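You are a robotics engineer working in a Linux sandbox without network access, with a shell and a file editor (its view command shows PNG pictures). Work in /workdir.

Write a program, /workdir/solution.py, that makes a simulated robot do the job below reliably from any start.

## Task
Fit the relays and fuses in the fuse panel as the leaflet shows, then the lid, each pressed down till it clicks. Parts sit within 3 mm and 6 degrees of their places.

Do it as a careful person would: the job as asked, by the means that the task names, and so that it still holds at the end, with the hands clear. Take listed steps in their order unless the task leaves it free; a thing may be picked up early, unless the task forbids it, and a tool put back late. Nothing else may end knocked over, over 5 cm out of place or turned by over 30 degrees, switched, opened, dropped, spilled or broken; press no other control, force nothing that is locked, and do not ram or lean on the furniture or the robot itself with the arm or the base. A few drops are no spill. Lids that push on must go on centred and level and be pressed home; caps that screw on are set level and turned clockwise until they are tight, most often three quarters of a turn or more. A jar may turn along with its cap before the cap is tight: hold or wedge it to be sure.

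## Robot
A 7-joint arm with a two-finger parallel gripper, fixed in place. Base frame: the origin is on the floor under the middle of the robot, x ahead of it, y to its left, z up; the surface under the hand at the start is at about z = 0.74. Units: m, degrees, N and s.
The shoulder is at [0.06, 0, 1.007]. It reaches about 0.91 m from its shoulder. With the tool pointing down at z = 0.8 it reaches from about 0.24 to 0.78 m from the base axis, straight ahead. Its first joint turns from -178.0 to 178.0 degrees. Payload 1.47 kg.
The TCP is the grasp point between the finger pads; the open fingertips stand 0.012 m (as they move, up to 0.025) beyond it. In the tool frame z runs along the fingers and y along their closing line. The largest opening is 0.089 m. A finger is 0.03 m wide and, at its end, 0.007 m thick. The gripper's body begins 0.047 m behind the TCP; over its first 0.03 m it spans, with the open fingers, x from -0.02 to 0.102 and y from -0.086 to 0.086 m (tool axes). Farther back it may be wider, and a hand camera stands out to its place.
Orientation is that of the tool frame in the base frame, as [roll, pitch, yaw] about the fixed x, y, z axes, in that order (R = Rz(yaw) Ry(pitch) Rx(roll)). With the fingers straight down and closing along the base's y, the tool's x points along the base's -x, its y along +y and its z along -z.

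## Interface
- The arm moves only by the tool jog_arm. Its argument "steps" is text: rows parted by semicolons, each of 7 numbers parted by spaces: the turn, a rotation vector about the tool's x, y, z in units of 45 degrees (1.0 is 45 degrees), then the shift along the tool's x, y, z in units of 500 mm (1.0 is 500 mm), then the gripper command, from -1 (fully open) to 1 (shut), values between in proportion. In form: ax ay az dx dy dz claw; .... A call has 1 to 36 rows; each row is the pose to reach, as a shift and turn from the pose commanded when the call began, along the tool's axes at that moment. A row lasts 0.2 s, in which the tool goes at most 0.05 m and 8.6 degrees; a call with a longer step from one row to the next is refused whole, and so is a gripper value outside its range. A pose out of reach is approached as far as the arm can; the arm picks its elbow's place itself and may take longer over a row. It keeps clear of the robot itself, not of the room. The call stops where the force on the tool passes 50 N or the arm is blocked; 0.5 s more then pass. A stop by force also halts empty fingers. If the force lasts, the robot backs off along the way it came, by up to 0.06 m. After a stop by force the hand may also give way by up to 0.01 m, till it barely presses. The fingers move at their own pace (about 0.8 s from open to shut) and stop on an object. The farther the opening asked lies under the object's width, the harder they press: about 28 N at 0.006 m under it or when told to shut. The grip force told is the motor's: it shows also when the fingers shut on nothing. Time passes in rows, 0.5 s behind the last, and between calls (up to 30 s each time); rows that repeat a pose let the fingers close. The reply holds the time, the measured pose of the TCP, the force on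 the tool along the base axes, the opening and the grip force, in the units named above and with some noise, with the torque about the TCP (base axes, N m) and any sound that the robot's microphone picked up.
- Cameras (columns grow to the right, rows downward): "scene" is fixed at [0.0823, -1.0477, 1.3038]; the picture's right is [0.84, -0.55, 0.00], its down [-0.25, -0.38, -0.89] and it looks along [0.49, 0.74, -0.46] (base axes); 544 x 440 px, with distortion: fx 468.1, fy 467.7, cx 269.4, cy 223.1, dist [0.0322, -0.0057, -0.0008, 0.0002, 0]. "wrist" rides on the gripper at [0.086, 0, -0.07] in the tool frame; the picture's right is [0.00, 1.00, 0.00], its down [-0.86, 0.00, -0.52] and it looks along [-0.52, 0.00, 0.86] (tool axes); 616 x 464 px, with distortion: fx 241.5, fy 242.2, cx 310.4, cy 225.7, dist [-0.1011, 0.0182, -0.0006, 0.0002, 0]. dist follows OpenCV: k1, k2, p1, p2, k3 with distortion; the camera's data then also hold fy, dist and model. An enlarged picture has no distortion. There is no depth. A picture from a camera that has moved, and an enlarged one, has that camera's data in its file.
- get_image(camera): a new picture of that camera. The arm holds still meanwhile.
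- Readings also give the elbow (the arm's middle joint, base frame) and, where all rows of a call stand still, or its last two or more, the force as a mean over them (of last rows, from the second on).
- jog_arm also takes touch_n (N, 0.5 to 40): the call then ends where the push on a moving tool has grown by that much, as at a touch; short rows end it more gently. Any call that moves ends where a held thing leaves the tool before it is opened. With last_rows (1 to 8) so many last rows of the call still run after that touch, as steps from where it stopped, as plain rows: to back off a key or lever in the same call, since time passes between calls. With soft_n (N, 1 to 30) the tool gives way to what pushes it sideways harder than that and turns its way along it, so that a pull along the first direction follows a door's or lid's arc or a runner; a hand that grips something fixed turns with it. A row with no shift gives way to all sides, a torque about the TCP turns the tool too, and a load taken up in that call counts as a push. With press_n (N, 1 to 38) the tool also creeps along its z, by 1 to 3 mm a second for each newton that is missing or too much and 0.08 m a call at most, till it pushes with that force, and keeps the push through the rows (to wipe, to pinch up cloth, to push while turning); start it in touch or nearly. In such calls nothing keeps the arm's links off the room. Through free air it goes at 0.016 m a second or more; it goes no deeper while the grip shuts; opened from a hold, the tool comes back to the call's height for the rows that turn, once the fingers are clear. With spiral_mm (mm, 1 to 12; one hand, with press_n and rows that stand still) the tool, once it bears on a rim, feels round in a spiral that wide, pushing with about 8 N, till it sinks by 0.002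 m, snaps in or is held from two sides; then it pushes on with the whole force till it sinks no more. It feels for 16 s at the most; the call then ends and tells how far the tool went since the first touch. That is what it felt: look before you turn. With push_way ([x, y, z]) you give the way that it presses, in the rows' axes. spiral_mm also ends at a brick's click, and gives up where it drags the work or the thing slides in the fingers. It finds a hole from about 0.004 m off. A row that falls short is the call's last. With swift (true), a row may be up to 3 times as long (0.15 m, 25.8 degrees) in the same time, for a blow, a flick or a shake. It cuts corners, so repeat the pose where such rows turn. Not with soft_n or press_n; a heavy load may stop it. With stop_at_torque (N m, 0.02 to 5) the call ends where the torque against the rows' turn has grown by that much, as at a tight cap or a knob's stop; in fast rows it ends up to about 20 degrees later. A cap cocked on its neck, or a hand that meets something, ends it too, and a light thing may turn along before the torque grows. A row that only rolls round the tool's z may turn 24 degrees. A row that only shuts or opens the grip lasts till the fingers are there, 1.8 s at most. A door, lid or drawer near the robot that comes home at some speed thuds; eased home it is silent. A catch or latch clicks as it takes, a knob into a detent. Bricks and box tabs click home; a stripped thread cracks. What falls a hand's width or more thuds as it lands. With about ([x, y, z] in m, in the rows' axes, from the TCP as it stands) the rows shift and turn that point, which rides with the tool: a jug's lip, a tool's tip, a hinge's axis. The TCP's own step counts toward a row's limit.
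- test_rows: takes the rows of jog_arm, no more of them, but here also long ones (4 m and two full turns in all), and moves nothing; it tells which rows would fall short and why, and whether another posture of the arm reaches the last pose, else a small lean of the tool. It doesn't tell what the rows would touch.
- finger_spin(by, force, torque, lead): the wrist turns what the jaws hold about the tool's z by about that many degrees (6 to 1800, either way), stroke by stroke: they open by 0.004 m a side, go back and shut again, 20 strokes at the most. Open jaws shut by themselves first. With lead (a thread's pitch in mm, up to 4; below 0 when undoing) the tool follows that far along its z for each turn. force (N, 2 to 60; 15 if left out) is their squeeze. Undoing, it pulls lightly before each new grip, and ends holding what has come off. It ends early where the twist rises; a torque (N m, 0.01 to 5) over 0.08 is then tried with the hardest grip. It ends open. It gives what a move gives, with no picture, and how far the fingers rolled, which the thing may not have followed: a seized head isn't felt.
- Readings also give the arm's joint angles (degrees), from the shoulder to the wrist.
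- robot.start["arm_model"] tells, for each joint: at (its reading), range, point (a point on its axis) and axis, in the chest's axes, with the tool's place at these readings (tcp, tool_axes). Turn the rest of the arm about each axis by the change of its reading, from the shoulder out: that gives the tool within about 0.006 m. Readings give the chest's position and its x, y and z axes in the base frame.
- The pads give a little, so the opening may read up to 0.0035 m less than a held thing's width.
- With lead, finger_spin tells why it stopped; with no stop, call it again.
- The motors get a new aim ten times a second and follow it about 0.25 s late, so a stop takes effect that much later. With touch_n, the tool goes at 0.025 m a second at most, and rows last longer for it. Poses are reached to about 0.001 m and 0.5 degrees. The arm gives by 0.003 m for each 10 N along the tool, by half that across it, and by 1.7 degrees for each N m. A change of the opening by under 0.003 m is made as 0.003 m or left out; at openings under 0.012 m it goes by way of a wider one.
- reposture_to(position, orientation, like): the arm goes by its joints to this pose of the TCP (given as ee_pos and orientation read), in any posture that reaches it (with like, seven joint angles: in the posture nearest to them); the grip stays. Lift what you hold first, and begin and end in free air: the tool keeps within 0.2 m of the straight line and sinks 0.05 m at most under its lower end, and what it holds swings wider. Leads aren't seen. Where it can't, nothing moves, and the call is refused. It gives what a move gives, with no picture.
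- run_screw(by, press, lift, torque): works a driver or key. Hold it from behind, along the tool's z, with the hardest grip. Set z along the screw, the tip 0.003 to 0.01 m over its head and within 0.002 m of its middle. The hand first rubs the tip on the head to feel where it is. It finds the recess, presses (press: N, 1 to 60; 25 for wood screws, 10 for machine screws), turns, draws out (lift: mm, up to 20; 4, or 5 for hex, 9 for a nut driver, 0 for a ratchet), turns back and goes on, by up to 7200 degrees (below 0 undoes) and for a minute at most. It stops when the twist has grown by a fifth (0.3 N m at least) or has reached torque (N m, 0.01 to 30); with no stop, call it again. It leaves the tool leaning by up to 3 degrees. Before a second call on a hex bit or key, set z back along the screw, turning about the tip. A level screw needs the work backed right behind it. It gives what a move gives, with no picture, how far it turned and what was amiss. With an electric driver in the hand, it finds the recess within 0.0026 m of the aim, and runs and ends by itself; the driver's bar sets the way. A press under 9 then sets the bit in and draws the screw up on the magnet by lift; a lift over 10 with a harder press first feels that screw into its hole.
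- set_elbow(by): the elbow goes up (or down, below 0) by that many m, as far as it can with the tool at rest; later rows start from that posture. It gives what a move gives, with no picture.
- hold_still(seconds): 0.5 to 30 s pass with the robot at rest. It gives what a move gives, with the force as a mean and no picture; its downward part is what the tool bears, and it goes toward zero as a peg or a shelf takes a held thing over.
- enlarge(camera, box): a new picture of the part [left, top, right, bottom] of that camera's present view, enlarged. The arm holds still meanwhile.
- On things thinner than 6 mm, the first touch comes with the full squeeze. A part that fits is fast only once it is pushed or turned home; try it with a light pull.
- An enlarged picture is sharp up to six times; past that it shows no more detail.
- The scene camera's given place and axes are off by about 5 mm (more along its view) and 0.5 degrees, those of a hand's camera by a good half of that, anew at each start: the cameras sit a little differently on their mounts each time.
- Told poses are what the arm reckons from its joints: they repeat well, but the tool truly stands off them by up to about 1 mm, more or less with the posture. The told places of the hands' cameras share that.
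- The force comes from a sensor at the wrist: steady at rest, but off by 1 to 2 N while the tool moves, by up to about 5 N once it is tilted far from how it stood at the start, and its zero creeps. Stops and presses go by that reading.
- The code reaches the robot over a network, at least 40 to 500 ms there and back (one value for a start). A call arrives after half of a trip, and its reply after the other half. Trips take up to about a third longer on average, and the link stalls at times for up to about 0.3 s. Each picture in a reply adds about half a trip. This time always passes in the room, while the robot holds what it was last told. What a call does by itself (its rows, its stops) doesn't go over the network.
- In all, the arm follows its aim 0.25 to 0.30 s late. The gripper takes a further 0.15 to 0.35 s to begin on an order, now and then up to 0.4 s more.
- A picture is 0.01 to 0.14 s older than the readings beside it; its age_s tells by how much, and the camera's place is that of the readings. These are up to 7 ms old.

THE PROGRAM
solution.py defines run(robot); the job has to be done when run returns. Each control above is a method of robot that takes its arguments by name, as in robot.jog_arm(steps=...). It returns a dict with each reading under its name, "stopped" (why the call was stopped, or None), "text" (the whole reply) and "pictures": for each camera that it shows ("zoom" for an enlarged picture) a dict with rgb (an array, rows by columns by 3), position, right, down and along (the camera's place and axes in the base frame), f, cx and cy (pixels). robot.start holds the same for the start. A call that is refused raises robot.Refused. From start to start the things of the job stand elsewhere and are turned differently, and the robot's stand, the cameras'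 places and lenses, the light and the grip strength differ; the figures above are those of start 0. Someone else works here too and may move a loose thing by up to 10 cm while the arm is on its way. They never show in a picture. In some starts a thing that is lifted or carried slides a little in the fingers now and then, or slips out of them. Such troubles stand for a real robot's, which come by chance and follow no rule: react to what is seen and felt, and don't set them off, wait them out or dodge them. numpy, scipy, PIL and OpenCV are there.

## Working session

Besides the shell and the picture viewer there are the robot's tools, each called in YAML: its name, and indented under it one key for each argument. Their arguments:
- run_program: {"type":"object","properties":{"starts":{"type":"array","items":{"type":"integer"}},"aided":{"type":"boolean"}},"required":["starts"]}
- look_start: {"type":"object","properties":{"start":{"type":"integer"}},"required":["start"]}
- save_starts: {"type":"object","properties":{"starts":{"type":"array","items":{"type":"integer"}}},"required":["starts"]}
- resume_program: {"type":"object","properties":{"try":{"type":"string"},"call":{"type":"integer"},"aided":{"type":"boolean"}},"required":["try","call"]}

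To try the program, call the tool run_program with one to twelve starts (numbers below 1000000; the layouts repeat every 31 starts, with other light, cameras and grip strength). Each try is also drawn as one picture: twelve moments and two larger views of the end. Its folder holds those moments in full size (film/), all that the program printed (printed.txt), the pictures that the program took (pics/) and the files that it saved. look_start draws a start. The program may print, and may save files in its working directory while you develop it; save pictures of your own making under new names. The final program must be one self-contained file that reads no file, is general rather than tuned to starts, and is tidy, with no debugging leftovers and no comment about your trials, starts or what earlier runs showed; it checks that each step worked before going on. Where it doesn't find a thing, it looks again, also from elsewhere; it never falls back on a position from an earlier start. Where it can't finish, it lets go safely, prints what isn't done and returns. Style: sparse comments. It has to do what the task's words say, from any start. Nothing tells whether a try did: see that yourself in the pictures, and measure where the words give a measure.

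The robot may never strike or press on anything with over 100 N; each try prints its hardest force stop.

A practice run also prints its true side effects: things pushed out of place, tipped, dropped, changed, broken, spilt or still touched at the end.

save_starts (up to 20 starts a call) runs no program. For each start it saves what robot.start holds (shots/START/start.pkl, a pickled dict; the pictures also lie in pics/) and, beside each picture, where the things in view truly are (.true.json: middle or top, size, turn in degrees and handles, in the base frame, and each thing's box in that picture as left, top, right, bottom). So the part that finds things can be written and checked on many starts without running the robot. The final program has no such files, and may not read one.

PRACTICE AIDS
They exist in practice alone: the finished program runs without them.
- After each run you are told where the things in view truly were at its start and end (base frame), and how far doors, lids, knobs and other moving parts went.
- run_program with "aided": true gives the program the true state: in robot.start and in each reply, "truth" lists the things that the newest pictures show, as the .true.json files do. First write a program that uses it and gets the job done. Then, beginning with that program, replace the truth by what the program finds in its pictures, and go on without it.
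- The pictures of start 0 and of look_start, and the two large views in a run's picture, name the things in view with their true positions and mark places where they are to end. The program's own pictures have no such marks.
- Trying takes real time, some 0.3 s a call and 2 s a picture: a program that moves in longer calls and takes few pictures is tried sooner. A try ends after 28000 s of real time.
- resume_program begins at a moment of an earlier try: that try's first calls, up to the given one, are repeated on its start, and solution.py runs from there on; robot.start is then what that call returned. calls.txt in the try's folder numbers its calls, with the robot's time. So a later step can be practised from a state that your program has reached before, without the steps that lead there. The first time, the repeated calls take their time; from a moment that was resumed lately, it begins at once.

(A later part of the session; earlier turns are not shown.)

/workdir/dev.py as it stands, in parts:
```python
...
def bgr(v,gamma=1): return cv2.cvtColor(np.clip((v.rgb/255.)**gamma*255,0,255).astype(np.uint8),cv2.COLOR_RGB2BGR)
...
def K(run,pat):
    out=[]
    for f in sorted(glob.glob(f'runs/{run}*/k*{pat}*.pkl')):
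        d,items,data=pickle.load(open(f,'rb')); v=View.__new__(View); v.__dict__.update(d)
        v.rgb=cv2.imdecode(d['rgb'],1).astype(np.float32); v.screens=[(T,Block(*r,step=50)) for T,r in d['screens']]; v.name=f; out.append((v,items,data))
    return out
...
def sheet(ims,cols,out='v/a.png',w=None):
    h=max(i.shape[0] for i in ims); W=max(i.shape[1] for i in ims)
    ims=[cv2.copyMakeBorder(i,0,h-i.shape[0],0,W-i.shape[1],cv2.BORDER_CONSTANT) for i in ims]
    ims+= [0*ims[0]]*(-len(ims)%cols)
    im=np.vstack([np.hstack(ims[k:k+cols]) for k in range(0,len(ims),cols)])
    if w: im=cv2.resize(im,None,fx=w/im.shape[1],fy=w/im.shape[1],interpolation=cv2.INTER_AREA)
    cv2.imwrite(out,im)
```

```bash
cd /workdir && cat src/f_finding.py src/h_hands.py
```

```text
# ----------------------------------------------------------------- finding

class Plan:
    """A view laid flat on a level plane: rows run along x, columns along y."""

    LOW, HIGH = np.array([0.2, -0.9]), np.array([1.0, 0.9])

    def __init__(self, view, height, cell):
        self.height, self.cell = height, cell
        x, y = (np.arange(a, b, cell) for a, b in zip(self.LOW, self.HIGH))
        self.points = np.stack(np.broadcast_arrays(x[:, None], y[None], height), -1)
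        seen = apply(inverse(view.camera), self.points)
        pixels = view.pixels(seen)
        self.valid = view.inside(pixels, 2) & (seen[..., 2] > 0.5 * np.linalg.norm(seen, axis=2))
        self.valid[self.valid] = ~view.hidden(self.points[self.valid])
        self.log = np.log(view.colours(pixels) + 8)

    def match(self, image, layers, yaws, count=1):
        """The poses at which a pattern, given as (x range, y range, value) in mm, agrees best with an image."""
        image = np.where(self.valid, image, np.median(image[self.valid])).astype(np.float32)
        half = int(max(np.hypot(np.abs(x).max(), np.abs(y).max()) for x, y, _ in layers) * MM / self.cell) + 1
        ticks = np.arange(-half, half + 1) * self.cell / MM
        grid = np.stack(np.broadcast_arrays(ticks[:, None], ticks[None], 0), -1)
        best, turns = np.full(image.shape, -np.inf), np.zeros(image.shape)
        for yaw in yaws:
            u, v, _ = np.moveaxis(apply(turn(EZ, -yaw), grid), -1, 0)
            pattern, used = np.zeros(u.shape, np.float32), np.zeros(u.shape, np.float32)
            for x, y, value in layers:
                inside = (u > x[0]) & (u < x[1]) & (v > y[0]) & (v < y[1])
                pattern[inside], used[inside] = value, 1
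            pattern = (pattern - pattern.sum() / used.sum()) * used
            used /= used.sum()
            spread = np.sqrt(np.maximum(cv2.filter2D(image ** 2, -1, used) - cv2.filter2D(image, -1, used) ** 2, 0))
            score = cv2.filter2D(image, -1, pattern * used) / (spread + 0.05) / np.sqrt((pattern ** 2 * used).sum())
            turns[score > best] = yaw
            best = np.maximum(best, score)
        return [(score, pose(self.points[at]) @ turn(EZ, turns[at]))
                for score, at in peaks(best * self.valid, 0.03 / self.cell, 0.3)[:count]]


def peaks(image, apart, least):
    """Local maxima with their indices, the highest first."""
    size = 2 * int(apart / 2) + 1
    image = image.astype(np.float32)
    tops = np.argwhere((image >= cv2.dilate(image, np.ones((size, size)))) & (image > least))
    found = []
    for at in sorted(map(tuple, tops), key=lambda at: -image[at]):
        if all(np.hypot(at[0] - b[0], at[1] - b[1]) > apart for _, b in found):
            found.append((float(image[at]), at))
    return found


def fit_level(view, shape, place, span=8, angles=(-3, 0, 3), height=0.001):
    """Fits a thing that stands level near a pose; gives the fit and the pose."""
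    middle = place[:3, 3]
    guesses = [sweep(view, shape, about(middle, turn(EZ, a)) @ place, (EX, EY), span, most=200) for a in angles]
    place = max(guesses, key=lambda g: g[0])[1]
    fit = Fit(lambda x: [(view, shape, about(middle, slide(x)) @ place)], (0.003, 0.003, 0.04, height))
    return fit, about(middle, slide(fit.x)) @ place


def find_fixture(view, shape, pattern, height, tone, period, count=2):
    """The best fit among the places where a pattern shows, as (fit, pose); or None."""
    plan = Plan(view, height, 2.5 * MM)
    if plan.valid.sum() < 500:
        return None
    found = plan.match(plan.log @ np.array(tone, np.float32), pattern, range(0, period, 5), count)
    return max((fit_level(view, shape, place) for _, place in found), key=lambda f: f[0].evidence, default=None)


GREY, WOOD = (0.33, 0.34, 0.33), (2, 0, -2)
PANEL_PATTERN = [((-72, 72), (-126, 126), 0), ((-56, 56), (-110, 110), -1),
                 ((-54.5, -44.5), (-105, 105), 0.6), ((-1.5, 8.5), (-105, 105), 0.6)]


def plain_pattern(x, y, value, margin=15):
    return [((-x - margin, x + margin), (-y - margin, y + margin), 0), ((-x, x), (-y, y), value)]


def find_panel(view):
    return find_fixture(view, PANEL, PANEL_PATTERN, TABLE + DECK_HEIGHT, GREY, 360)


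def find_fuse_rack(view):
    found = find_fixture(view, FUSE_RACK, plain_pattern(60, 95, 1), TABLE + RACK_HEIGHT, WOOD, 180)
    if found:
        return max(found, fit_level(view, FUSE_RACK, found[1] @ HALF_TURN), key=lambda f: f[0].evidence)


def find_relay_rack(view):
    return find_fixture(view, RELAY_RACK, plain_pattern(25, 145, 1), TABLE + RACK_HEIGHT, WOOD, 180)


def find_lid(view):
    return find_fixture(view, [solid for solid in LID], plain_pattern(8, 31, -1), TABLE + 0.071, GREY, 180, 4)


def fit_free(view, shape, place):
    """Fits a level thing, allowing for a camera that is somewhat off."""
    place = fit_level(view, shape, place, 10, (-1.5, 0, 1.5), 0.004)[1]
    fit = Fit(lambda x: [(view, shape, place @ twist(x))], (0.003, 0.003, 0.004, 0.015, 0.015, 0.015))
    return fit, place @ twist(fit.x)


def calibrate(sightings):
    """The camera's true mount and the panel's pose, from views of the panel and its fitted poses."""
    marks = np.array([(x, y, 0) for x in (-45, 35) for y in (-90, 0, 90)]) * MM
    first = sightings[0][1]
    start = pose((*first[:2, 3], TABLE + DECK_HEIGHT)) @ turn(EZ, heading(first[:3, 0]))
    spread = np.array([0.004] * 3 + [0.01] * 3 + [0.02, 0.02, 0.05, 0.0003])

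    def misses(x):
        out = [x]
        x = x * spread
        for view, place in sightings:
            seen = apply(inverse(view.camera) @ place, marks)
            model = apply(inverse(view.told @ twist(x)) @ start @ slide(x[6:]), marks)
            out.append((model[:, :2] * seen[:, 2:] / model[:, 2:] - seen[:, :2]).ravel() / (0.6 * MM))
        return np.concatenate(out)

    best = least_squares(misses, np.zeros(10))
    trace("calibrate rms", 0.6 * np.sqrt(np.mean(best.fun[10:] ** 2)))  # DEV
    return twist(best.x * spread), start @ slide((best.x * spread)[6:])


# ---------------------------------------------------------------- handling

PINCH = 8 * MM
TILT = -23.0
NUDGES = np.array([(0, 0), (0, 0), (0, 1.2), (0, -1.2), (1.6, 0), (-1.6, 0), (0, 2.4), (0, -2.4),
                   (1.6, 1.2), (-1.6, -1.2), (1.6, -1.2), (-1.6, 1.2)]) * MM


class Grip:
    """Where the tool goes to take a part, how wide the part is there, and how far the fingers open."""

    def __init__(self, tool, span, opening, floor=None):
        self.tool, self.span, self.opening, self.floor = tool, span, opening, floor


def corner_grip(corner, yaw, lean, span, opening):
    """A grip whose lowest fingertip edge stands at `corner`, on the table or the lid."""
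    tool = tool_down(corner, yaw, lean) @ shift(15 * MM if lean > 0 else -15 * MM, 0, -fingertip(span))
    return Grip(tool, span, opening, corner[2])


def centred_grip(spot, yaw, lean, span, opening):
    """A grip whose pads close on what lies on a spot."""
    share = 1 - abs(lean) / 45
    back = 15 * MM * share * abs(share) * (1 if lean > 0 else -1)
    return corner_grip(spot - back * turn(EZ, yaw)[:3, 0], yaw, lean, span, opening)


def clamped(part, held):
    """A part's pose in the tool frame once the pads have squared and centred it."""
    axis = held[:3, np.abs(held[1, :3]).argmax()]
    middle = apply(held, (0, 0, part.height / 2))
    square = pose(matrix=rotation(np.cross(axis * np.sign(axis[1]), EY)))
    return shift(y=-middle[1]) @ about(middle, square) @ held


class Hands:
    """The steps that take, stand and seat one part."""

    def __init__(self, arm, room):
        self.arm, self.room = arm, room
        self.held = None

    def hold(self, part, held):
        self.held = held
        self.arm.load = held, part.ranges

    def take(self, part, grip):
        arm = self.arm
        if abs(arm.opening - grip.opening) > MM:
            arm.grip(grip.opening)
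        if grip.floor is None:
            arm.travel(grip.tool, part)
            arm.settle(grip.tool)
        else:
            arm.travel(shift(z=4 * MM) @ grip.tool, part)
            arm.feel((0, 0, -8 * MM))
            arm.rise(fingertip(grip.span) - fingertip(grip.opening) + 0.4 * MM)
        arm.grip(grip.span - PINCH)
        trace("took", part.kind, arm.width, show(inverse(grip.tool) @ arm.tool))  # DEV
        if abs(arm.width - grip.span) > 3.5 * MM:
            self.let_go(grip.opening)
            raise Failed(f"the {part.kind} part was not gripped")
        self.span = arm.width
        self.hold(part, clamped(part, inverse(arm.tool) @ part.place))
        self.room.parts.remove(part)
        arm.rise(16 * MM, 4 * MM)

    def let_go(self, opening):
        self.arm.grip(opening)
        self.held = self.arm.load = None
        self.arm.move(self.arm.lifted(shift(z=20 * MM) @ self.arm.tool), 0.015, rest=0)

    def release(self, part):
        part.place = self.arm.tool @ self.held
        self.let_go(self.span + 8 * MM)

    def inspect(self, part, radius=0.05):
        """A picture of the held part, from which its pose in the fingers is found anew."""
        arm = self.arm
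        if arm.width < self.span - 3 * MM:
            raise Failed(f"the {part.kind} part has slipped out")
        view = arm.zoom(apply(arm.tool @ self.held, (0, 0, 5 * MM)), radius)
        tool = view.told @ inverse(CAMERA)
        middle = apply(self.held, (0, 0, part.height / 2))

        def refine(held):
            fit = Fit(lambda x: [(view, part.shape, tool @ about(middle, twist(x)) @ held)],
                      (0.001, 0.001, 0.001, 0.01, 0.06, 0.01), reaches=(1.5, 1.0, 0.6, 0.4, 0.4))
            return fit, about(middle, twist(fit.x)) @ held

        guesses = sorted((sweep(view, part.shape, tool @ about(middle, turn(EY, angle)) @ self.held,
                                (tool[:3, 0], tool[:3, 2]), 7, 0.7) for angle in range(-18, 19, 3)), key=lambda g: -g[0])
        fits = [refine(self.held)] + [refine(inverse(tool) @ place) for _, place in guesses[:3]]
        fit, held = max(fits, key=lambda f: f[0].evidence + 4 * (f is fits[0]))
        trace("inspect", [(round(f.support, 2), round(f.evidence)) for f, _ in fits], show(inverse(self.held) @ held))  # DEV
        keep("inhand", view, (part.kind, tool @ held), prior=tool @ self.held)  # DEV
        if fit.support > 0.5:
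            self.hold(part, held)
        view.screens += [(tool @ self.held, solid) for solid in part.shape]
        return view

    def aim(self, part, seat, find_fixture, hover):
        """Brings the blades square over a seat; gives the seat as it is seen from here."""
        arm = self.arm
        for _ in range(3):
            fixture = find_fixture(self.inspect(part))
            goal = fixture @ seat @ shift(z=part.blade + hover) @ inverse(self.held)
            miss = inverse(fixture @ seat) @ arm.tool @ self.held @ shift(z=-part.blade)
            trace("aim miss", show(miss))  # DEV
            arm.settle(goal)
            if np.linalg.norm(miss[:2, 3]) < 1.5 * MM and gap(miss, np.eye(4))[1] < 3:
                break
        return fixture @ seat

    def enter(self, part, seat, find_fixture):
        """Lowers the blades into their slots; gives the seat's pose."""
        arm = self.arm
        for count, nudge in enumerate(NUDGES):
            if count < 2:
                place = self.aim(part, seat, find_fixture, 2.5 * MM)
            else:
                goal = place @ shift(*nudge, part.blade + 2 * MM) @ inverse(self.held)
                arm.settle(goal)
            arm.feel((0, 0, -(part.blade + 4 * MM)))
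            height = (inverse(place) @ arm.tool @ self.held)[2, 3]
            trace("enter", count, show(inverse(place) @ arm.tool @ self.held))  # DEV
            if height < part.blade - 3.5 * MM:
                return place
            arm.rise(2.5 * MM)
        raise Failed(f"the {part.kind} part does not go into its slots")

    def seen_rack(self, view):
        self.room.fuse_rack = refit(view, FUSE_RACK, self.room.fuse_rack)
        return self.room.fuse_rack

    def seen_panel(self, view):
        panel = self.room.panel
        view.screens += [(panel, rim) for rim in RIMS]
        view.screens += [(part.place, part.shape[0]) for part in self.room.seated]
        return refit(view, PANEL, panel)


def refit(view, shape, place):
    """A fixture's pose as this view shows it, if it shows enough."""
    fit = Fit(lambda x: [(view, shape, place @ slide(x))], (0.002, 0.002, 0.005, 0.0005))
    trace("refit", show(slide(fit.x)), fit.support, fit.seen)  # DEV
    keep("refit", view, ("PANEL" if shape is PANEL else "FUSE_RACK", place @ slide(fit.x)))  # DEV
    return place @ slide(fit.x) if fit.support > 0.5 and fit.seen > 25 else place
```

```bash
cd /workdir && cat ex3.py; echo ------; cat ex7.py; echo ------; cat dev.py; echo -----; cat trace.py build.py lg.sh; echo ----; cat tr.py
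```

```text
M0=twist(np.r_[np.array([2.65,2.72,-.2])*MM,np.radians([-.2,-.03,-.55])])
def look_part(a,part,yaw,lean=10):
    T=aimed(part.middle,.17,yaw,lean); a.travel(T); v=a.zoom(part.middle,.04)
    c=sorted((sweep(v,part.shape,about(part.middle,turn(EZ,t))@part.place@turn(EZ,r),[EX,EY],6,.7) for t in (-6,-3,0,3,6) for r in ((0,) if part.fuse or part.upright else (0,90))),key=lambda g:-g[0])
    T1=c[0][1]; m=part.middle
    f=Fit(lambda x:[(v,part.shape,about(m,slide(x))@T1)],[.002,.002,.05,.001],reaches=(1,.6,.4,.4)); part.place=about(m,slide(f.x))@T1
    trace('look',part.kind,f.support,f.evidence,part.middle*1e3,f.x*1e3,[int(s) for s,_ in c]); keep('look',v,(part.kind,part.place))
def run(robot):
    robot=counted(robot); room=Room(); a=Arm(robot,room); a.mount=M0; h=Hands(a,room)
    room.panel=pose((0.5801,-0.1015,0.775))@turn(EZ,-0.257)@shift(.023)
    room.fuse_rack=room.panel@shift(-.020,.270,-.019); room.relay_rack=room.panel@shift(-.074,-.320,-.019)
    todo=[('yellow',(0.4225,-0.079),144,.006,FUSE_SOCKETS[1]),('purple',(.366,-.405),149,.0055,RELAY_SOCKETS[3]),('black',(.441,-.176),None,.0055,RELAY_SOCKETS[0]),('flasher',(.564,-.617),65,.0055,RELAY_SOCKETS[4])]
    for kind,xy,yaw,d,sock in todo:
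      try:
        if yaw is None:
            t=[t for t in robot.start['truth'] if t['name'].startswith(kind) and abs(t['centre'][1]-xy[1])<.01][0]; yaw=t['yaw']%180; trace(t)
        part=Part(kind,None); best=[]
        T=aimed((*xy,.75),.17,heading(xy),10); a.travel(T); v=a.zoom((*xy,.75),.04)
        for y in (yaw,yaw+180):
            for r in ((0,) if part.fuse else (0,90)):
                best.append(sweep(v,part.shape,part.laid(np.array(xy)+d*np.array([np.cos(np.radians(y)),np.sin(np.radians(y))]),y,r),[EX,EY],5,.7))
        trace([int(s) for s,_ in best]); part.place=max(best,key=lambda g:g[0])[1]; room.parts.append(part)
        look_part(a,part,heading(xy))
        axis=part.place[:3,2]; span=2*part.half[0]
        g=corner_grip(part.place[:3,3]+axis*(.025 if part.fuse else .021),heading(axis),TILT,span,span+.014)
        trace('postures',len(a.kinematics.postures(g.tool)))
        h.take(part,g)
        seat=RACK_SLOTS[1] if part.fuse else shift(0,.05,0)
        seats=[seat@turn(EZ,k) for k in ((0,180) if part.fuse else (0,90,180,270))]
        seat=max(seats,key=lambda s:(room.fuse_rack@s@inverse(h.held))[1,2])
        a.travel(room.fuse_rack@seat@shift(z=part.blade+.006)@inverse(h.held))
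        if part.fuse: h.enter(part,seat,h.seen_rack)
        else:
            h.aim(part,seat,h.seen_rack,.003); a.feel((0,0,-.008)); trace('stood',show(inverse(room.fuse_rack@seat)@a.tool@h.held))
        h.release(part); room.parts.append(part)
        part.place=room.fuse_rack@seat@shift(z=0 if part.fuse else part.blade)
        yaw=max((heading(part.place[:3,1])+k for k in (0,180)),key=lambda y:np.cos(np.radians(y+60)))
        look_part(a,part,yaw,0)
        span=.026 if kind=='flasher' else 2*part.half[0]
        yaw=max((heading(part.place[:3,1])+k for k in (0,180)),key=lambda y:np.cos(np.radians(y+60)))
        g=Grip(tool_down(part.place[:3,3]+[0,0,.008+fingertip(span)],yaw),span,span+.012)
        h.take(part,g)
        seat=max((sock@turn(EZ,k) for k in (0,180)),key=lambda s:-(room.panel@s@inverse(h.held))[1,0])
        a.travel(room.panel@seat@shift(z=part.blade+.008)@inverse(h.held))
        place=h.enter(part,seat,h.seen_panel)
        for n in (10,20,30,38):
            c=a.clicks; a.follow([a.tool]*8,press_n=n); trace('press',n,show(inverse(place)@a.tool@h.held))
            if a.clicks>c: break
        h.release(part); part.place=place; room.seated.append(part)
        a.travel(aimed(part.middle,.15,yaw,-15)); v=a.zoom(part.middle,.05)
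        f=Fit(lambda x:[(v,part.shape,place@twist(x))],[.0005,.0005,.003,.03,.01,.01]); trace('seat',show(twist(f.x)),f.support); keep('seat',v,(kind,place@twist(f.x)))
      except Failed as e:
        trace('FAILED',e); print('failed',kind,e); return
------
def run(robot):
    robot=counted(robot); room=Room(); a=Arm(robot,room); done=[]; things=[]; panel=None; sight=[]
    for b in (0,-25,-50,22,44):
        a.travel(aimed(apply(turn(EZ,b),(.6,0,TABLE)),.42,b,33)); v=a.look(); tr=robot.truth; keep('over',v,truth=tr)
        if panel is None:
            f,panel=find_panel(v); trace('panel',f.support,show(panel)); z=a.zoom(panel[:3,3],.13); f,panel=fit_free(z,PANEL,panel); trace('panel',f.support,show(panel)); keep('pan',z,('PANEL',panel)); sight.append((z,panel))
        for t in tr:
            c=np.array(t['centre'])
            if t['centre'] in done: continue
            if 'leaflet' in t['name']:
                done.append(t['centre']); keep('leaf',a.zoom(c,.22),truth=t); continue
            near=min((0,-25,-50,22,44),key=lambda k:abs(k-heading(c)))
            if near==b: done.append(t['centre']); keep('part',a.zoom(c,.16 if 'lid' in t['name'] else .045),truth=t)
    for yaw,lean,d in ((90,30,.24),(0,10,.2),(-90,0,.2),(-150,0,.22)):
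        a.travel(aimed(panel[:3,3],d,yaw,lean)); z=a.zoom(panel[:3,3],.12); f,T=fit_free(z,PANEL,panel); trace('cal',f.support,f.seen); keep('cal',z,('PANEL',T)); sight.append((z,T))
    M,P=calibrate(sight); trace(show(M),show(P)); keep('result',z,mount=M,panel=P)
------
import os; os.environ["OPENBLAS_NUM_THREADS"]="1"
import pickle,cv2,numpy as np,glob

def P(run,n): return pickle.load(open(f'{glob.glob(f"runs/{run}*")[0]}/{n}.pkl','rb'))
def L(run,n): return cv2.cvtColor(list(P(run,n)['pictures'].values())[0]['rgb'],cv2.COLOR_RGB2BGR)
import glob as _g
for _f in sorted(_g.glob('/workdir/src/[a-y]_*.py')): exec(compile(open(_f).read(),_f,'exec'))
def V(run,n,mount=None): return View(list(P(run,n)['pictures'].values())[0],np.eye(4) if mount is None else mount)
def draw(view,items,sc=1,img=None):
    im=cv2.cvtColor(view.rgb.astype(np.uint8),cv2.COLOR_RGB2BGR) if img is None else img
    if sc!=1: im=cv2.resize(im,None,fx=sc,fy=sc,interpolation=cv2.INTER_CUBIC)
    for shape,T in items:
        o=Outline(view,shape,T)
        for p in o.pixels: cv2.circle(im,tuple(np.round(((p+.5)*sc-.5)*16).astype(int)),14,(255,0,255),-1,cv2.LINE_AA,4)
    return im
def rect(view,T,xr,yr,z,res=0.2):
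    xs=np.arange(xr[1],xr[0],-res); ys=np.arange(yr[1],yr[0],-res)
    G=np.stack(np.broadcast_arrays(xs[:,None],ys[None,:],z),-1)*MM
    return view.colours(view.project(apply(T,G)))
def tri(obs):
    A=[];b=[]
    for v,px in obs:
        c=v.camera[:3,3]; d=unit(v.on_plane([px],0.5)[0]-c); M=np.eye(3)-np.outer(d,d); A.append(M); b.append(M@c)
    return np.linalg.lstsq(np.vstack(A),np.concatenate(b),rcond=None)[0]
def load(f):
    d,Ts=pickle.load(open(f,'rb')); v=View.__new__(View); v.__dict__.update(d); v.cache={}; return v,Ts
np.set_printoptions(precision=2,suppress=True,linewidth=200)
def show(D): return np.r_[D[:3,3]*1e3,np.degrees(rotvec(D[:3,:3]))]
def bgr(v,gamma=1): return cv2.cvtColor(np.clip((v.rgb/255.)**gamma*255,0,255).astype(np.uint8),cv2.COLOR_RGB2BGR)
def wire(v,im,T,ranges,col=(0,255,0)):
    c=np.array(list(itertools.product(*ranges)))*MM; p=v.project(apply(T,c))
    for i in range(8):
        for j in range(i):
            if bin(i^j).count('1')==1: cv2.line(im,tuple(np.round(p[i]).astype(int)),tuple(np.round(p[j]).astype(int)),col,1,cv2.LINE_AA)
M0=twist(np.r_[np.array([2.65,2.72,-1.75])*MM,np.radians([-.2,-.03,-.55])])
def crop(v,im,P,half,sc):
    c=((v.project(np.array(P))+.5)*sc).astype(int); h=half
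    im=cv2.copyMakeBorder(im,h,h,h,h,cv2.BORDER_CONSTANT); return im[c[1]:c[1]+2*h,c[0]:c[0]+2*h]
def hits(v,S,T,im,sc):
    o=Outline(v,S,T); off,st=o.find_edges(v,.4)
    for p,d,s,k,n in zip(o.pixels,off,st,o.scale,o.across):
        ok=abs(d)/k<.25+.6/k
        col=(0,255,0) if ok and s>3 else (255,128,0) if s>3 else (0,0,255)
        cv2.circle(im,tuple(np.round(((p+.5)*sc-.5)*16).astype(int)),22,col,-1,cv2.LINE_AA,4)
    return im
def big(v,sc,g=.7): return cv2.resize(bgr(v,g),None,fx=sc,fy=sc,interpolation=cv2.INTER_CUBIC)
def trace(*a): pass
def keep(*a,**k): pass
def trace_reply(*a): pass
def K(run,pat):
    out=[]
    for f in sorted(glob.glob(f'runs/{run}*/k*{pat}*.pkl')):
        d,items,data=pickle.load(open(f,'rb')); v=View.__new__(View); v.__dict__.update(d)
        v.rgb=cv2.imdecode(d['rgb'],1).astype(np.float32); v.screens=[(T,Block(*r,step=50)) for T,r in d['screens']]; v.name=f; out.append((v,items,data))
    return out
def shape_of(n): return SHAPES[n] if n in SHAPES else globals()[n]
def over(v,items,sc=1,g=.7):
    im=big(v,sc,g)
    for n,T in items: hits(v,shape_of(n),T,im,sc)
    cv2.putText(im,v.name.split('/')[-1][1:-4],(3,14),0,.5,(255,255,255),1); return im
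def sheet(ims,cols,out='v/a.png',w=None):
    h=max(i.shape[0] for i in ims); W=max(i.shape[1] for i in ims)
    ims=[cv2.copyMakeBorder(i,0,h-i.shape[0],0,W-i.shape[1],cv2.BORDER_CONSTANT) for i in ims]
    ims+= [0*ims[0]]*(-len(ims)%cols)
    im=np.vstack([np.hstack(ims[k:k+cols]) for k in range(0,len(ims),cols)])
    if w: im=cv2.resize(im,None,fx=w/im.shape[1],fy=w/im.shape[1],interpolation=cv2.INTER_AREA)
    cv2.imwrite(out,im)
-----
import os; os.environ["OPENBLAS_NUM_THREADS"]="1"
import pickle,time as _time
import numpy as np
np.set_printoptions(precision=2,suppress=True,linewidth=220)
_LOG=None; _N=[0,0]; KEEP=True
def trace(*a):
    global _LOG
    if _LOG is None: _LOG=open('log.txt','w')
    print(f'[{_N[0]}]',*[f'{x:.3g}' if isinstance(x,float) else x for x in a],file=_LOG,flush=True)
def trace_reply(a,r):
    extra=[x[:110] for x in a.text.split('\n') if x.split(':')[0] not in ('time','ee_pos','orientation','ft_force','moment','width','grip_force','joint angles','elbow','chest position','chest axes',"joints allow a turn about the tool's z of",'mean force')]
    extra=[x.replace('the force on the tool changed by as much as was asked; the commanded pose is now the present one','TOUCH') for x in extra if x]
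    if _N[0]: trace('   ',np.round(a.tool[:3,3]*1e3,1),'F',a.force.round(1),'w',a.width,*extra)
def counted(robot):
    class R:
        def __getattr__(s,n):
            f=getattr(robot,n)
            if n in('start','Refused'): return f
            def g(**k):
                _N[0]+=1; r=f(**k); s.last=r
                if 'truth' in r: s.truth=r['truth']
                return r
            return g
    return R()
def show(D): return np.r_[D[:3,3]*1e3,np.degrees(rotvec(D[:3,:3]))]
def keep(name,view,*items,**data):
    if not KEEP: return
    name=f'k{_N[0]:04d}_{name}'
    d=dict(view.__dict__); d['rgb']=view.rgb.astype(np.uint8); d['cache']={}; d['screens']=[(T,(np.c_[s.middle-s.half,s.middle+s.half]*1e3).tolist()) for T,s in view.screens]
    d['rgb']=cv2.imencode('.png',d['rgb'])[1]
    pickle.dump((d,items,data),open(name+'.pkl','wb'))
import glob,sys
src=''.join(open(f).read() for f in sorted(glob.glob('src/[a-z]_*.py')))
if sys.argv[1]=='final': out=''.join(l for l in src.splitlines(True) if not l.rstrip().endswith('# DEV'))
else: out=open('trace.py').read()+src+'\n'+open(sys.argv[1]).read()
open('solution.py','w').write(out); compile(out,'solution.py','exec')
#!/bin/bash
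# lg.sh RUN [from to]: log without reply lines, or reply lines in a call range
f=$(ls -d runs/$1* | head -1)/log.txt
if [ -z "$2" ]; then grep -v '^\[[0-9]*\]     \[' $f | sed 's/np.float64//g' | cut -c1-170
else awk -F'[][]' -v a=$2 -v b=$3 '$2>=a && $2<=b' $f | sed 's/np.float64//g; s/the force on the tool changed by.*/TOUCH/' | cut -c1-150; fi
----
import json,pickle,numpy as np
def truth(s):
    a=json.load(open(f'shots/{s}/pics/000_wrist.true.json'))['things']; b=json.load(open(f'shots/{s}/pics/000_scene.true.json'))['things']
    out=list(a)
    for t in b:
        if not any(t['centre']==u['centre'] for u in out): out.append(t)
    return out
if __name__=='__main__':
  for s in range(33):
    d=pickle.load(open(f'shots/{s}/start.pkl','rb'))
    T=truth(s)
    print('==',s,len(T),d['ee_pos'],d['orientation'],d['joint angles'],'f',d['pictures']['wrist']['f'], d['pictures']['wrist']['rgb'].shape)
    print('  '+'; '.join(f"{t['name'].split()[0]}{'R' if 'relay' in t['name'] else ''} {t['centre'][0]:.2f},{t['centre'][1]:.2f}"+(f" z{t['centre'][2]} tilt{t['tilt']}" if abs(t['tilt']-90)>3 and 'lid' not in t['name'] else '')+(f" yaw{t['yaw']} z{t['foot_top_z']}" if 'lid' in t['name'] else '') for t in sorted(T,key=lambda t:t['name'][::-1])))
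```

```bash
cd /workdir && cat ex6.py; ls runs; ls runs/014_start2 | head -80; nproc; free -g
```

```text
def run(robot):
    robot=counted(robot); robot.start['pictures']={'wrist':None}; room=Room(); a=Arm(robot,room); a.opening=.052
    a.grip(.075); a.rise(.04)
    T=tool_down((.603,-.1015,.875),-90); a.grip(0); a.move(T); a.feel((0,0,-.03),3); 
    trace(a.press(T[:2,3],42,0,np.zeros(3))); trace(a.press(T[:2,3],42,0,np.zeros(3))); a.rise(.06)
002_start1
004_start0
005_start0
006_start0
007_start0
008_start0
009_start0
010_start0
011_start0
012_start0
013_start0
014_start2
014_start21
014_start23
014_start24
014_start7
014_start8
calls.txt
film
film.png
k0003_over.pkl
k0004_pan.pkl
k0005_part.pkl
k0006_part.pkl
k0007_part.pkl
k0008_part.pkl
k0009_part.pkl
k0011_over.pkl
k0012_part.pkl
k0013_part.pkl
k0014_part.pkl
k0016_over.pkl
k0017_part.pkl
k0018_part.pkl
k0021_over.pkl
k0022_part.pkl
k0023_part.pkl
k0024_part.pkl
k0025_part.pkl
k0026_part.pkl
k0028_over.pkl
k0030_cal.pkl
k0033_cal.pkl
k0035_cal.pkl
k0038_cal.pkl
k0038_result.pkl
log.txt
pics
printed.txt
solution.py
2
               total        used        free      shared  buff/cache   available
Mem:               3           0           3           0           0           3
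Swap:              0           0           0
```

```bash
cd /workdir && for s in 2 7 8 21 23 24; do echo == $s; ./lg.sh 014_start$s | grep -v travel; done; cat > t3.py <<'E'
from dev import *
ims=[]
for v,_,d in K('014_start7','over'): ims.append(bgr(v,.8))
ims.append(bgr(K('014_start7','leaf')[0][0]))
sheet(ims,3)
E
python3 t3.py
```

```text
== 2
[3] panel 0.716 [653.3  -93.78 770.92   0.     0.    -0.08]
[4] panel 0.995 [653.12 -95.3  769.16   0.24   0.18  -0.04]
[30] cal 0.928 942
[33] cal 0.986 901
[35] cal 0.98 942
[38] cal 0.991 942
[38] calibrate rms 0.0816
[38] [ 2.99 -0.1  -5.23  0.24  0.16 -0.09] [654.8  -99.28 774.98   0.     0.     0.06]
== 7
[3] panel 0.419 [607.56 -50.1  775.93   0.     0.    -0.17]
[4] panel 0.98 [607.22 -49.99 777.08   0.21   0.17  -0.13]
[33] cal 0.871 942
[35] cal 0.954 904
[37] cal 0.947 930
[40] cal 0.957 942
[40] calibrate rms 0.142
[40] [-1.33  2.62  2.2  -0.11  0.21 -0.15] [604.1  -50.09 774.97   0.     0.     0.06]
== 8
[3] panel 0.74 [607.85  53.84 775.88   0.     0.    -0.12]
[4] panel 0.987 [607.39  53.28 775.88   0.04   0.07  -0.04]
[33] cal 0.921 942
[36] cal 0.99 904
[38] cal 0.981 926
[40] cal 0.987 942
[40] calibrate rms 0.0972
[40] [ 3.63  1.58  0.81 -0.03  0.01 -0.01] [605.61  49.66 774.99   0.     0.    -0.03]
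== 21
[3] panel 0.743 [602.63  97.4  779.97   0.     0.     0.12]
[4] panel 0.978 [602.15  96.28 781.66  -0.16   0.04   0.24]
[32] cal 0.918 942
[35] cal 0.997 903
[37] cal 0.983 942
[39] cal 0.994 942
[39] calibrate rms 0.0945
[39] [-2.82 -2.05  7.04  0.01 -0.12  0.13] [604.69  99.87 775.01   0.     0.     0.1 ]
== 23
[4] panel 0.593 [602.82  -0.45 776.37   0.     0.    -0.23]
[5] panel 0.994 [602.41  -1.31 774.16  -0.2    0.1   -0.19]
[34] cal 0.921 942
[37] cal 0.981 902
[39] cal 0.969 942
[41] cal 0.968 942
[41] calibrate rms 0.092
[41] [ 0.2  -4.22 -0.83 -0.27 -0.17  0.09] [604.69  -0.38 775.02   0.     0.    -0.29]
== 24
[4] panel 0.467 [610.25  51.85 777.74   0.     0.     0.22]
[5] panel 0.978 [610.    50.72 778.15  -0.56  -0.08   0.36]
[34] cal 0.889 942
[37] cal 0.983 904
[39] cal 0.961 934
[41] cal 0.967 942
[41] calibrate rms 0.298
[41] [ 3.62 -0.74  2.12 -0.49 -0.53 -0.08] [607.29  51.06 775.07   0.     0.     0.37]
```

View /workdir/v/a.png

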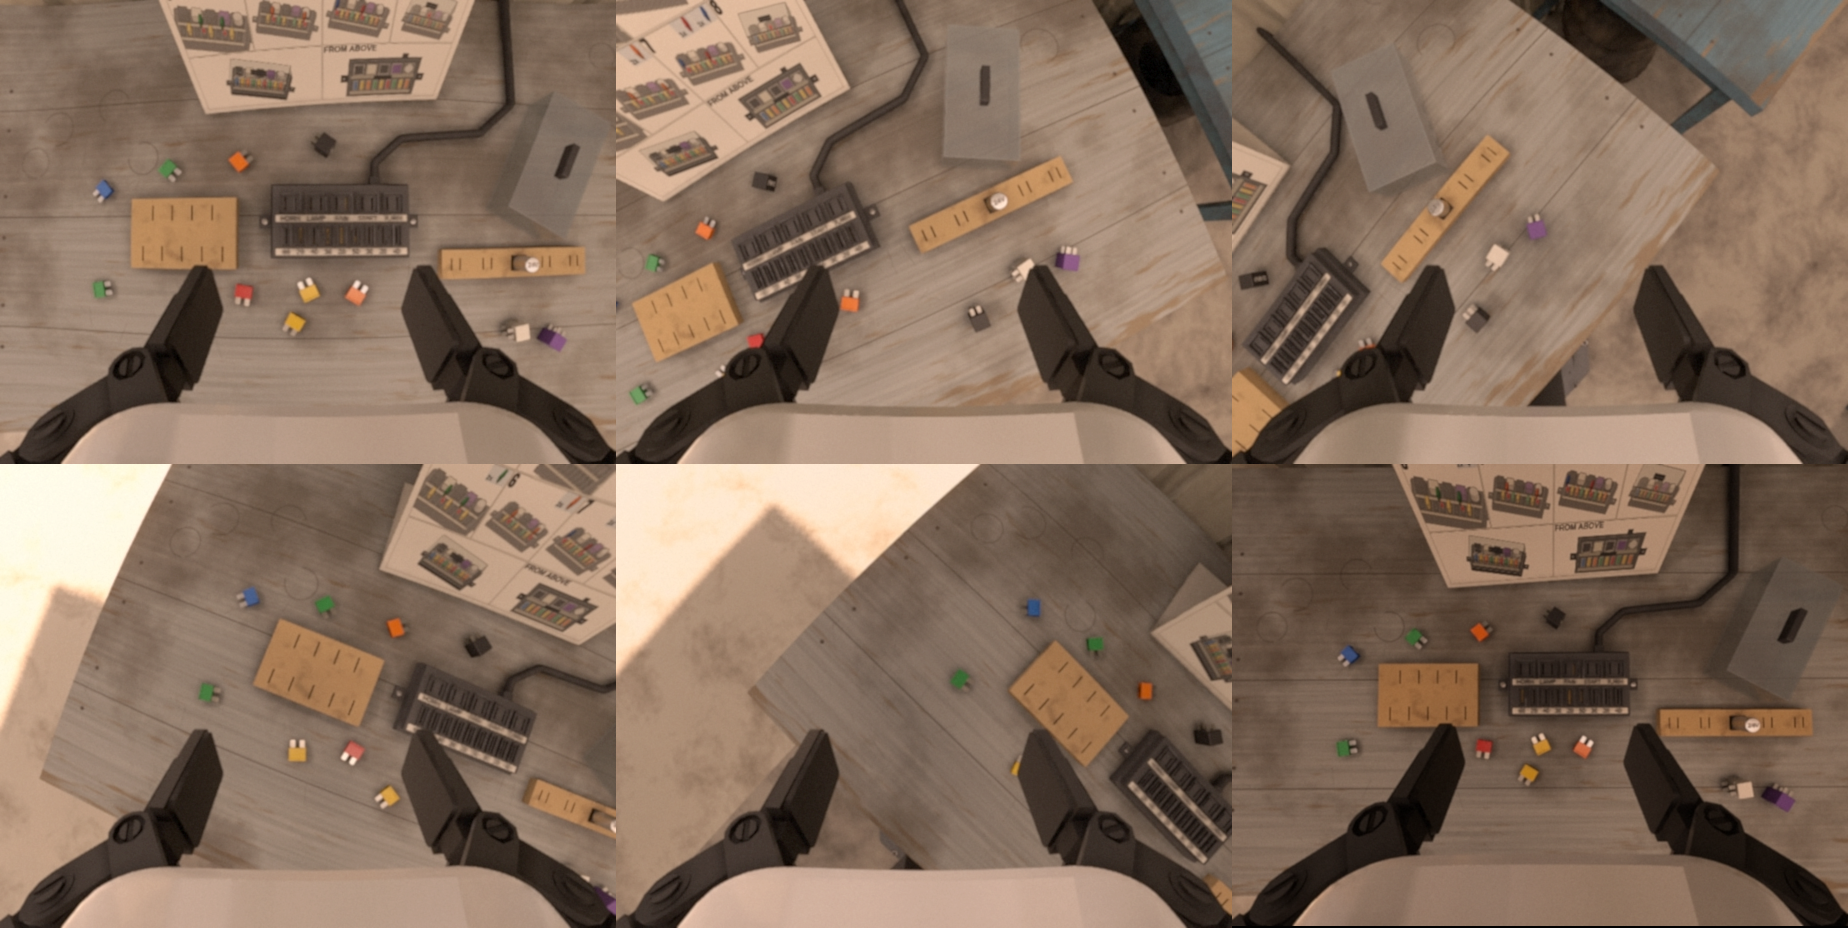

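```bash
cd /workdir && cat > t3.py <<'E'
from dev import *
ims=[]
for s in (2,8,21,23,24):
  for v,_,d in K(f'014_start{s}','over')[:2]: ims.append(bgr(v,1)[:400])
sheet(ims,3)
E
python3 t3.py
```

```text
(no output)
```

View /workdir/v/a.png

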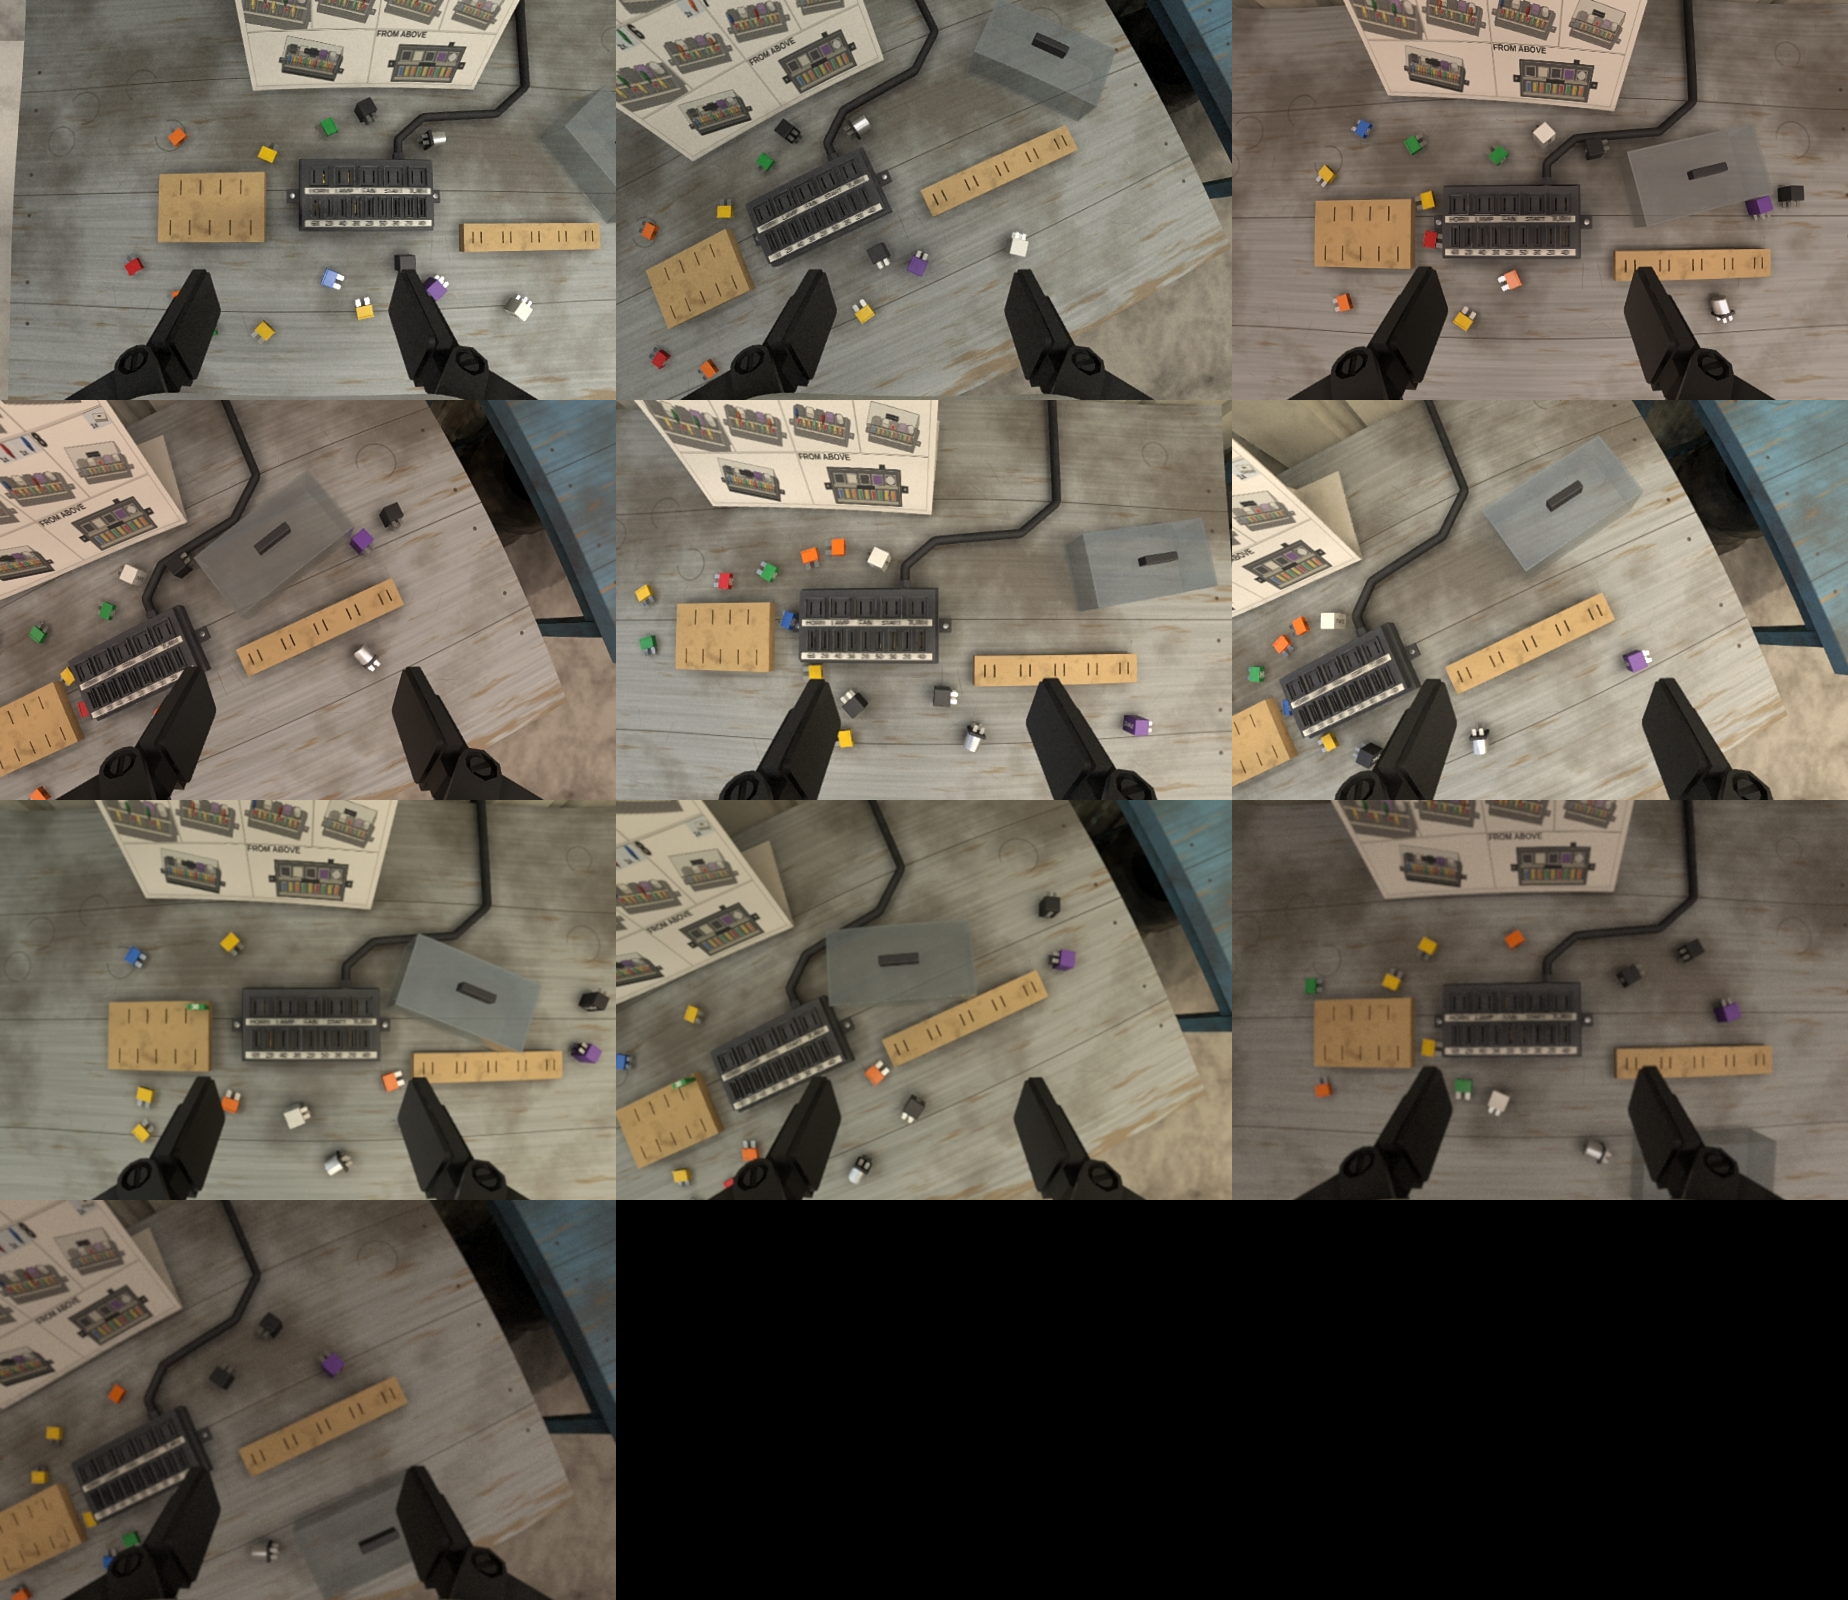

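```bash
cd /workdir && cat > t3.py <<'E'
from dev import *
ims=[]
for s in (2,7,8,21,23,24):
  for v,_,d in K(f'014_start{s}','part'):
    t=d['truth']
    if 'lid' in t['name']: continue
    im=cv2.resize(bgr(v,.8)[:,76:540],(190,190),interpolation=cv2.INTER_AREA); cv2.putText(im,f"{s} {t['name'][:14]}",(2,12),0,.4,(255,255,255),1); ims.append(im)
print(len(ims), v.rgb.shape, v.focal)
sheet(ims,10)
E
python3 t3.py
```

```text
126 (462, 616, 3) [1413.8 1413.8]
```

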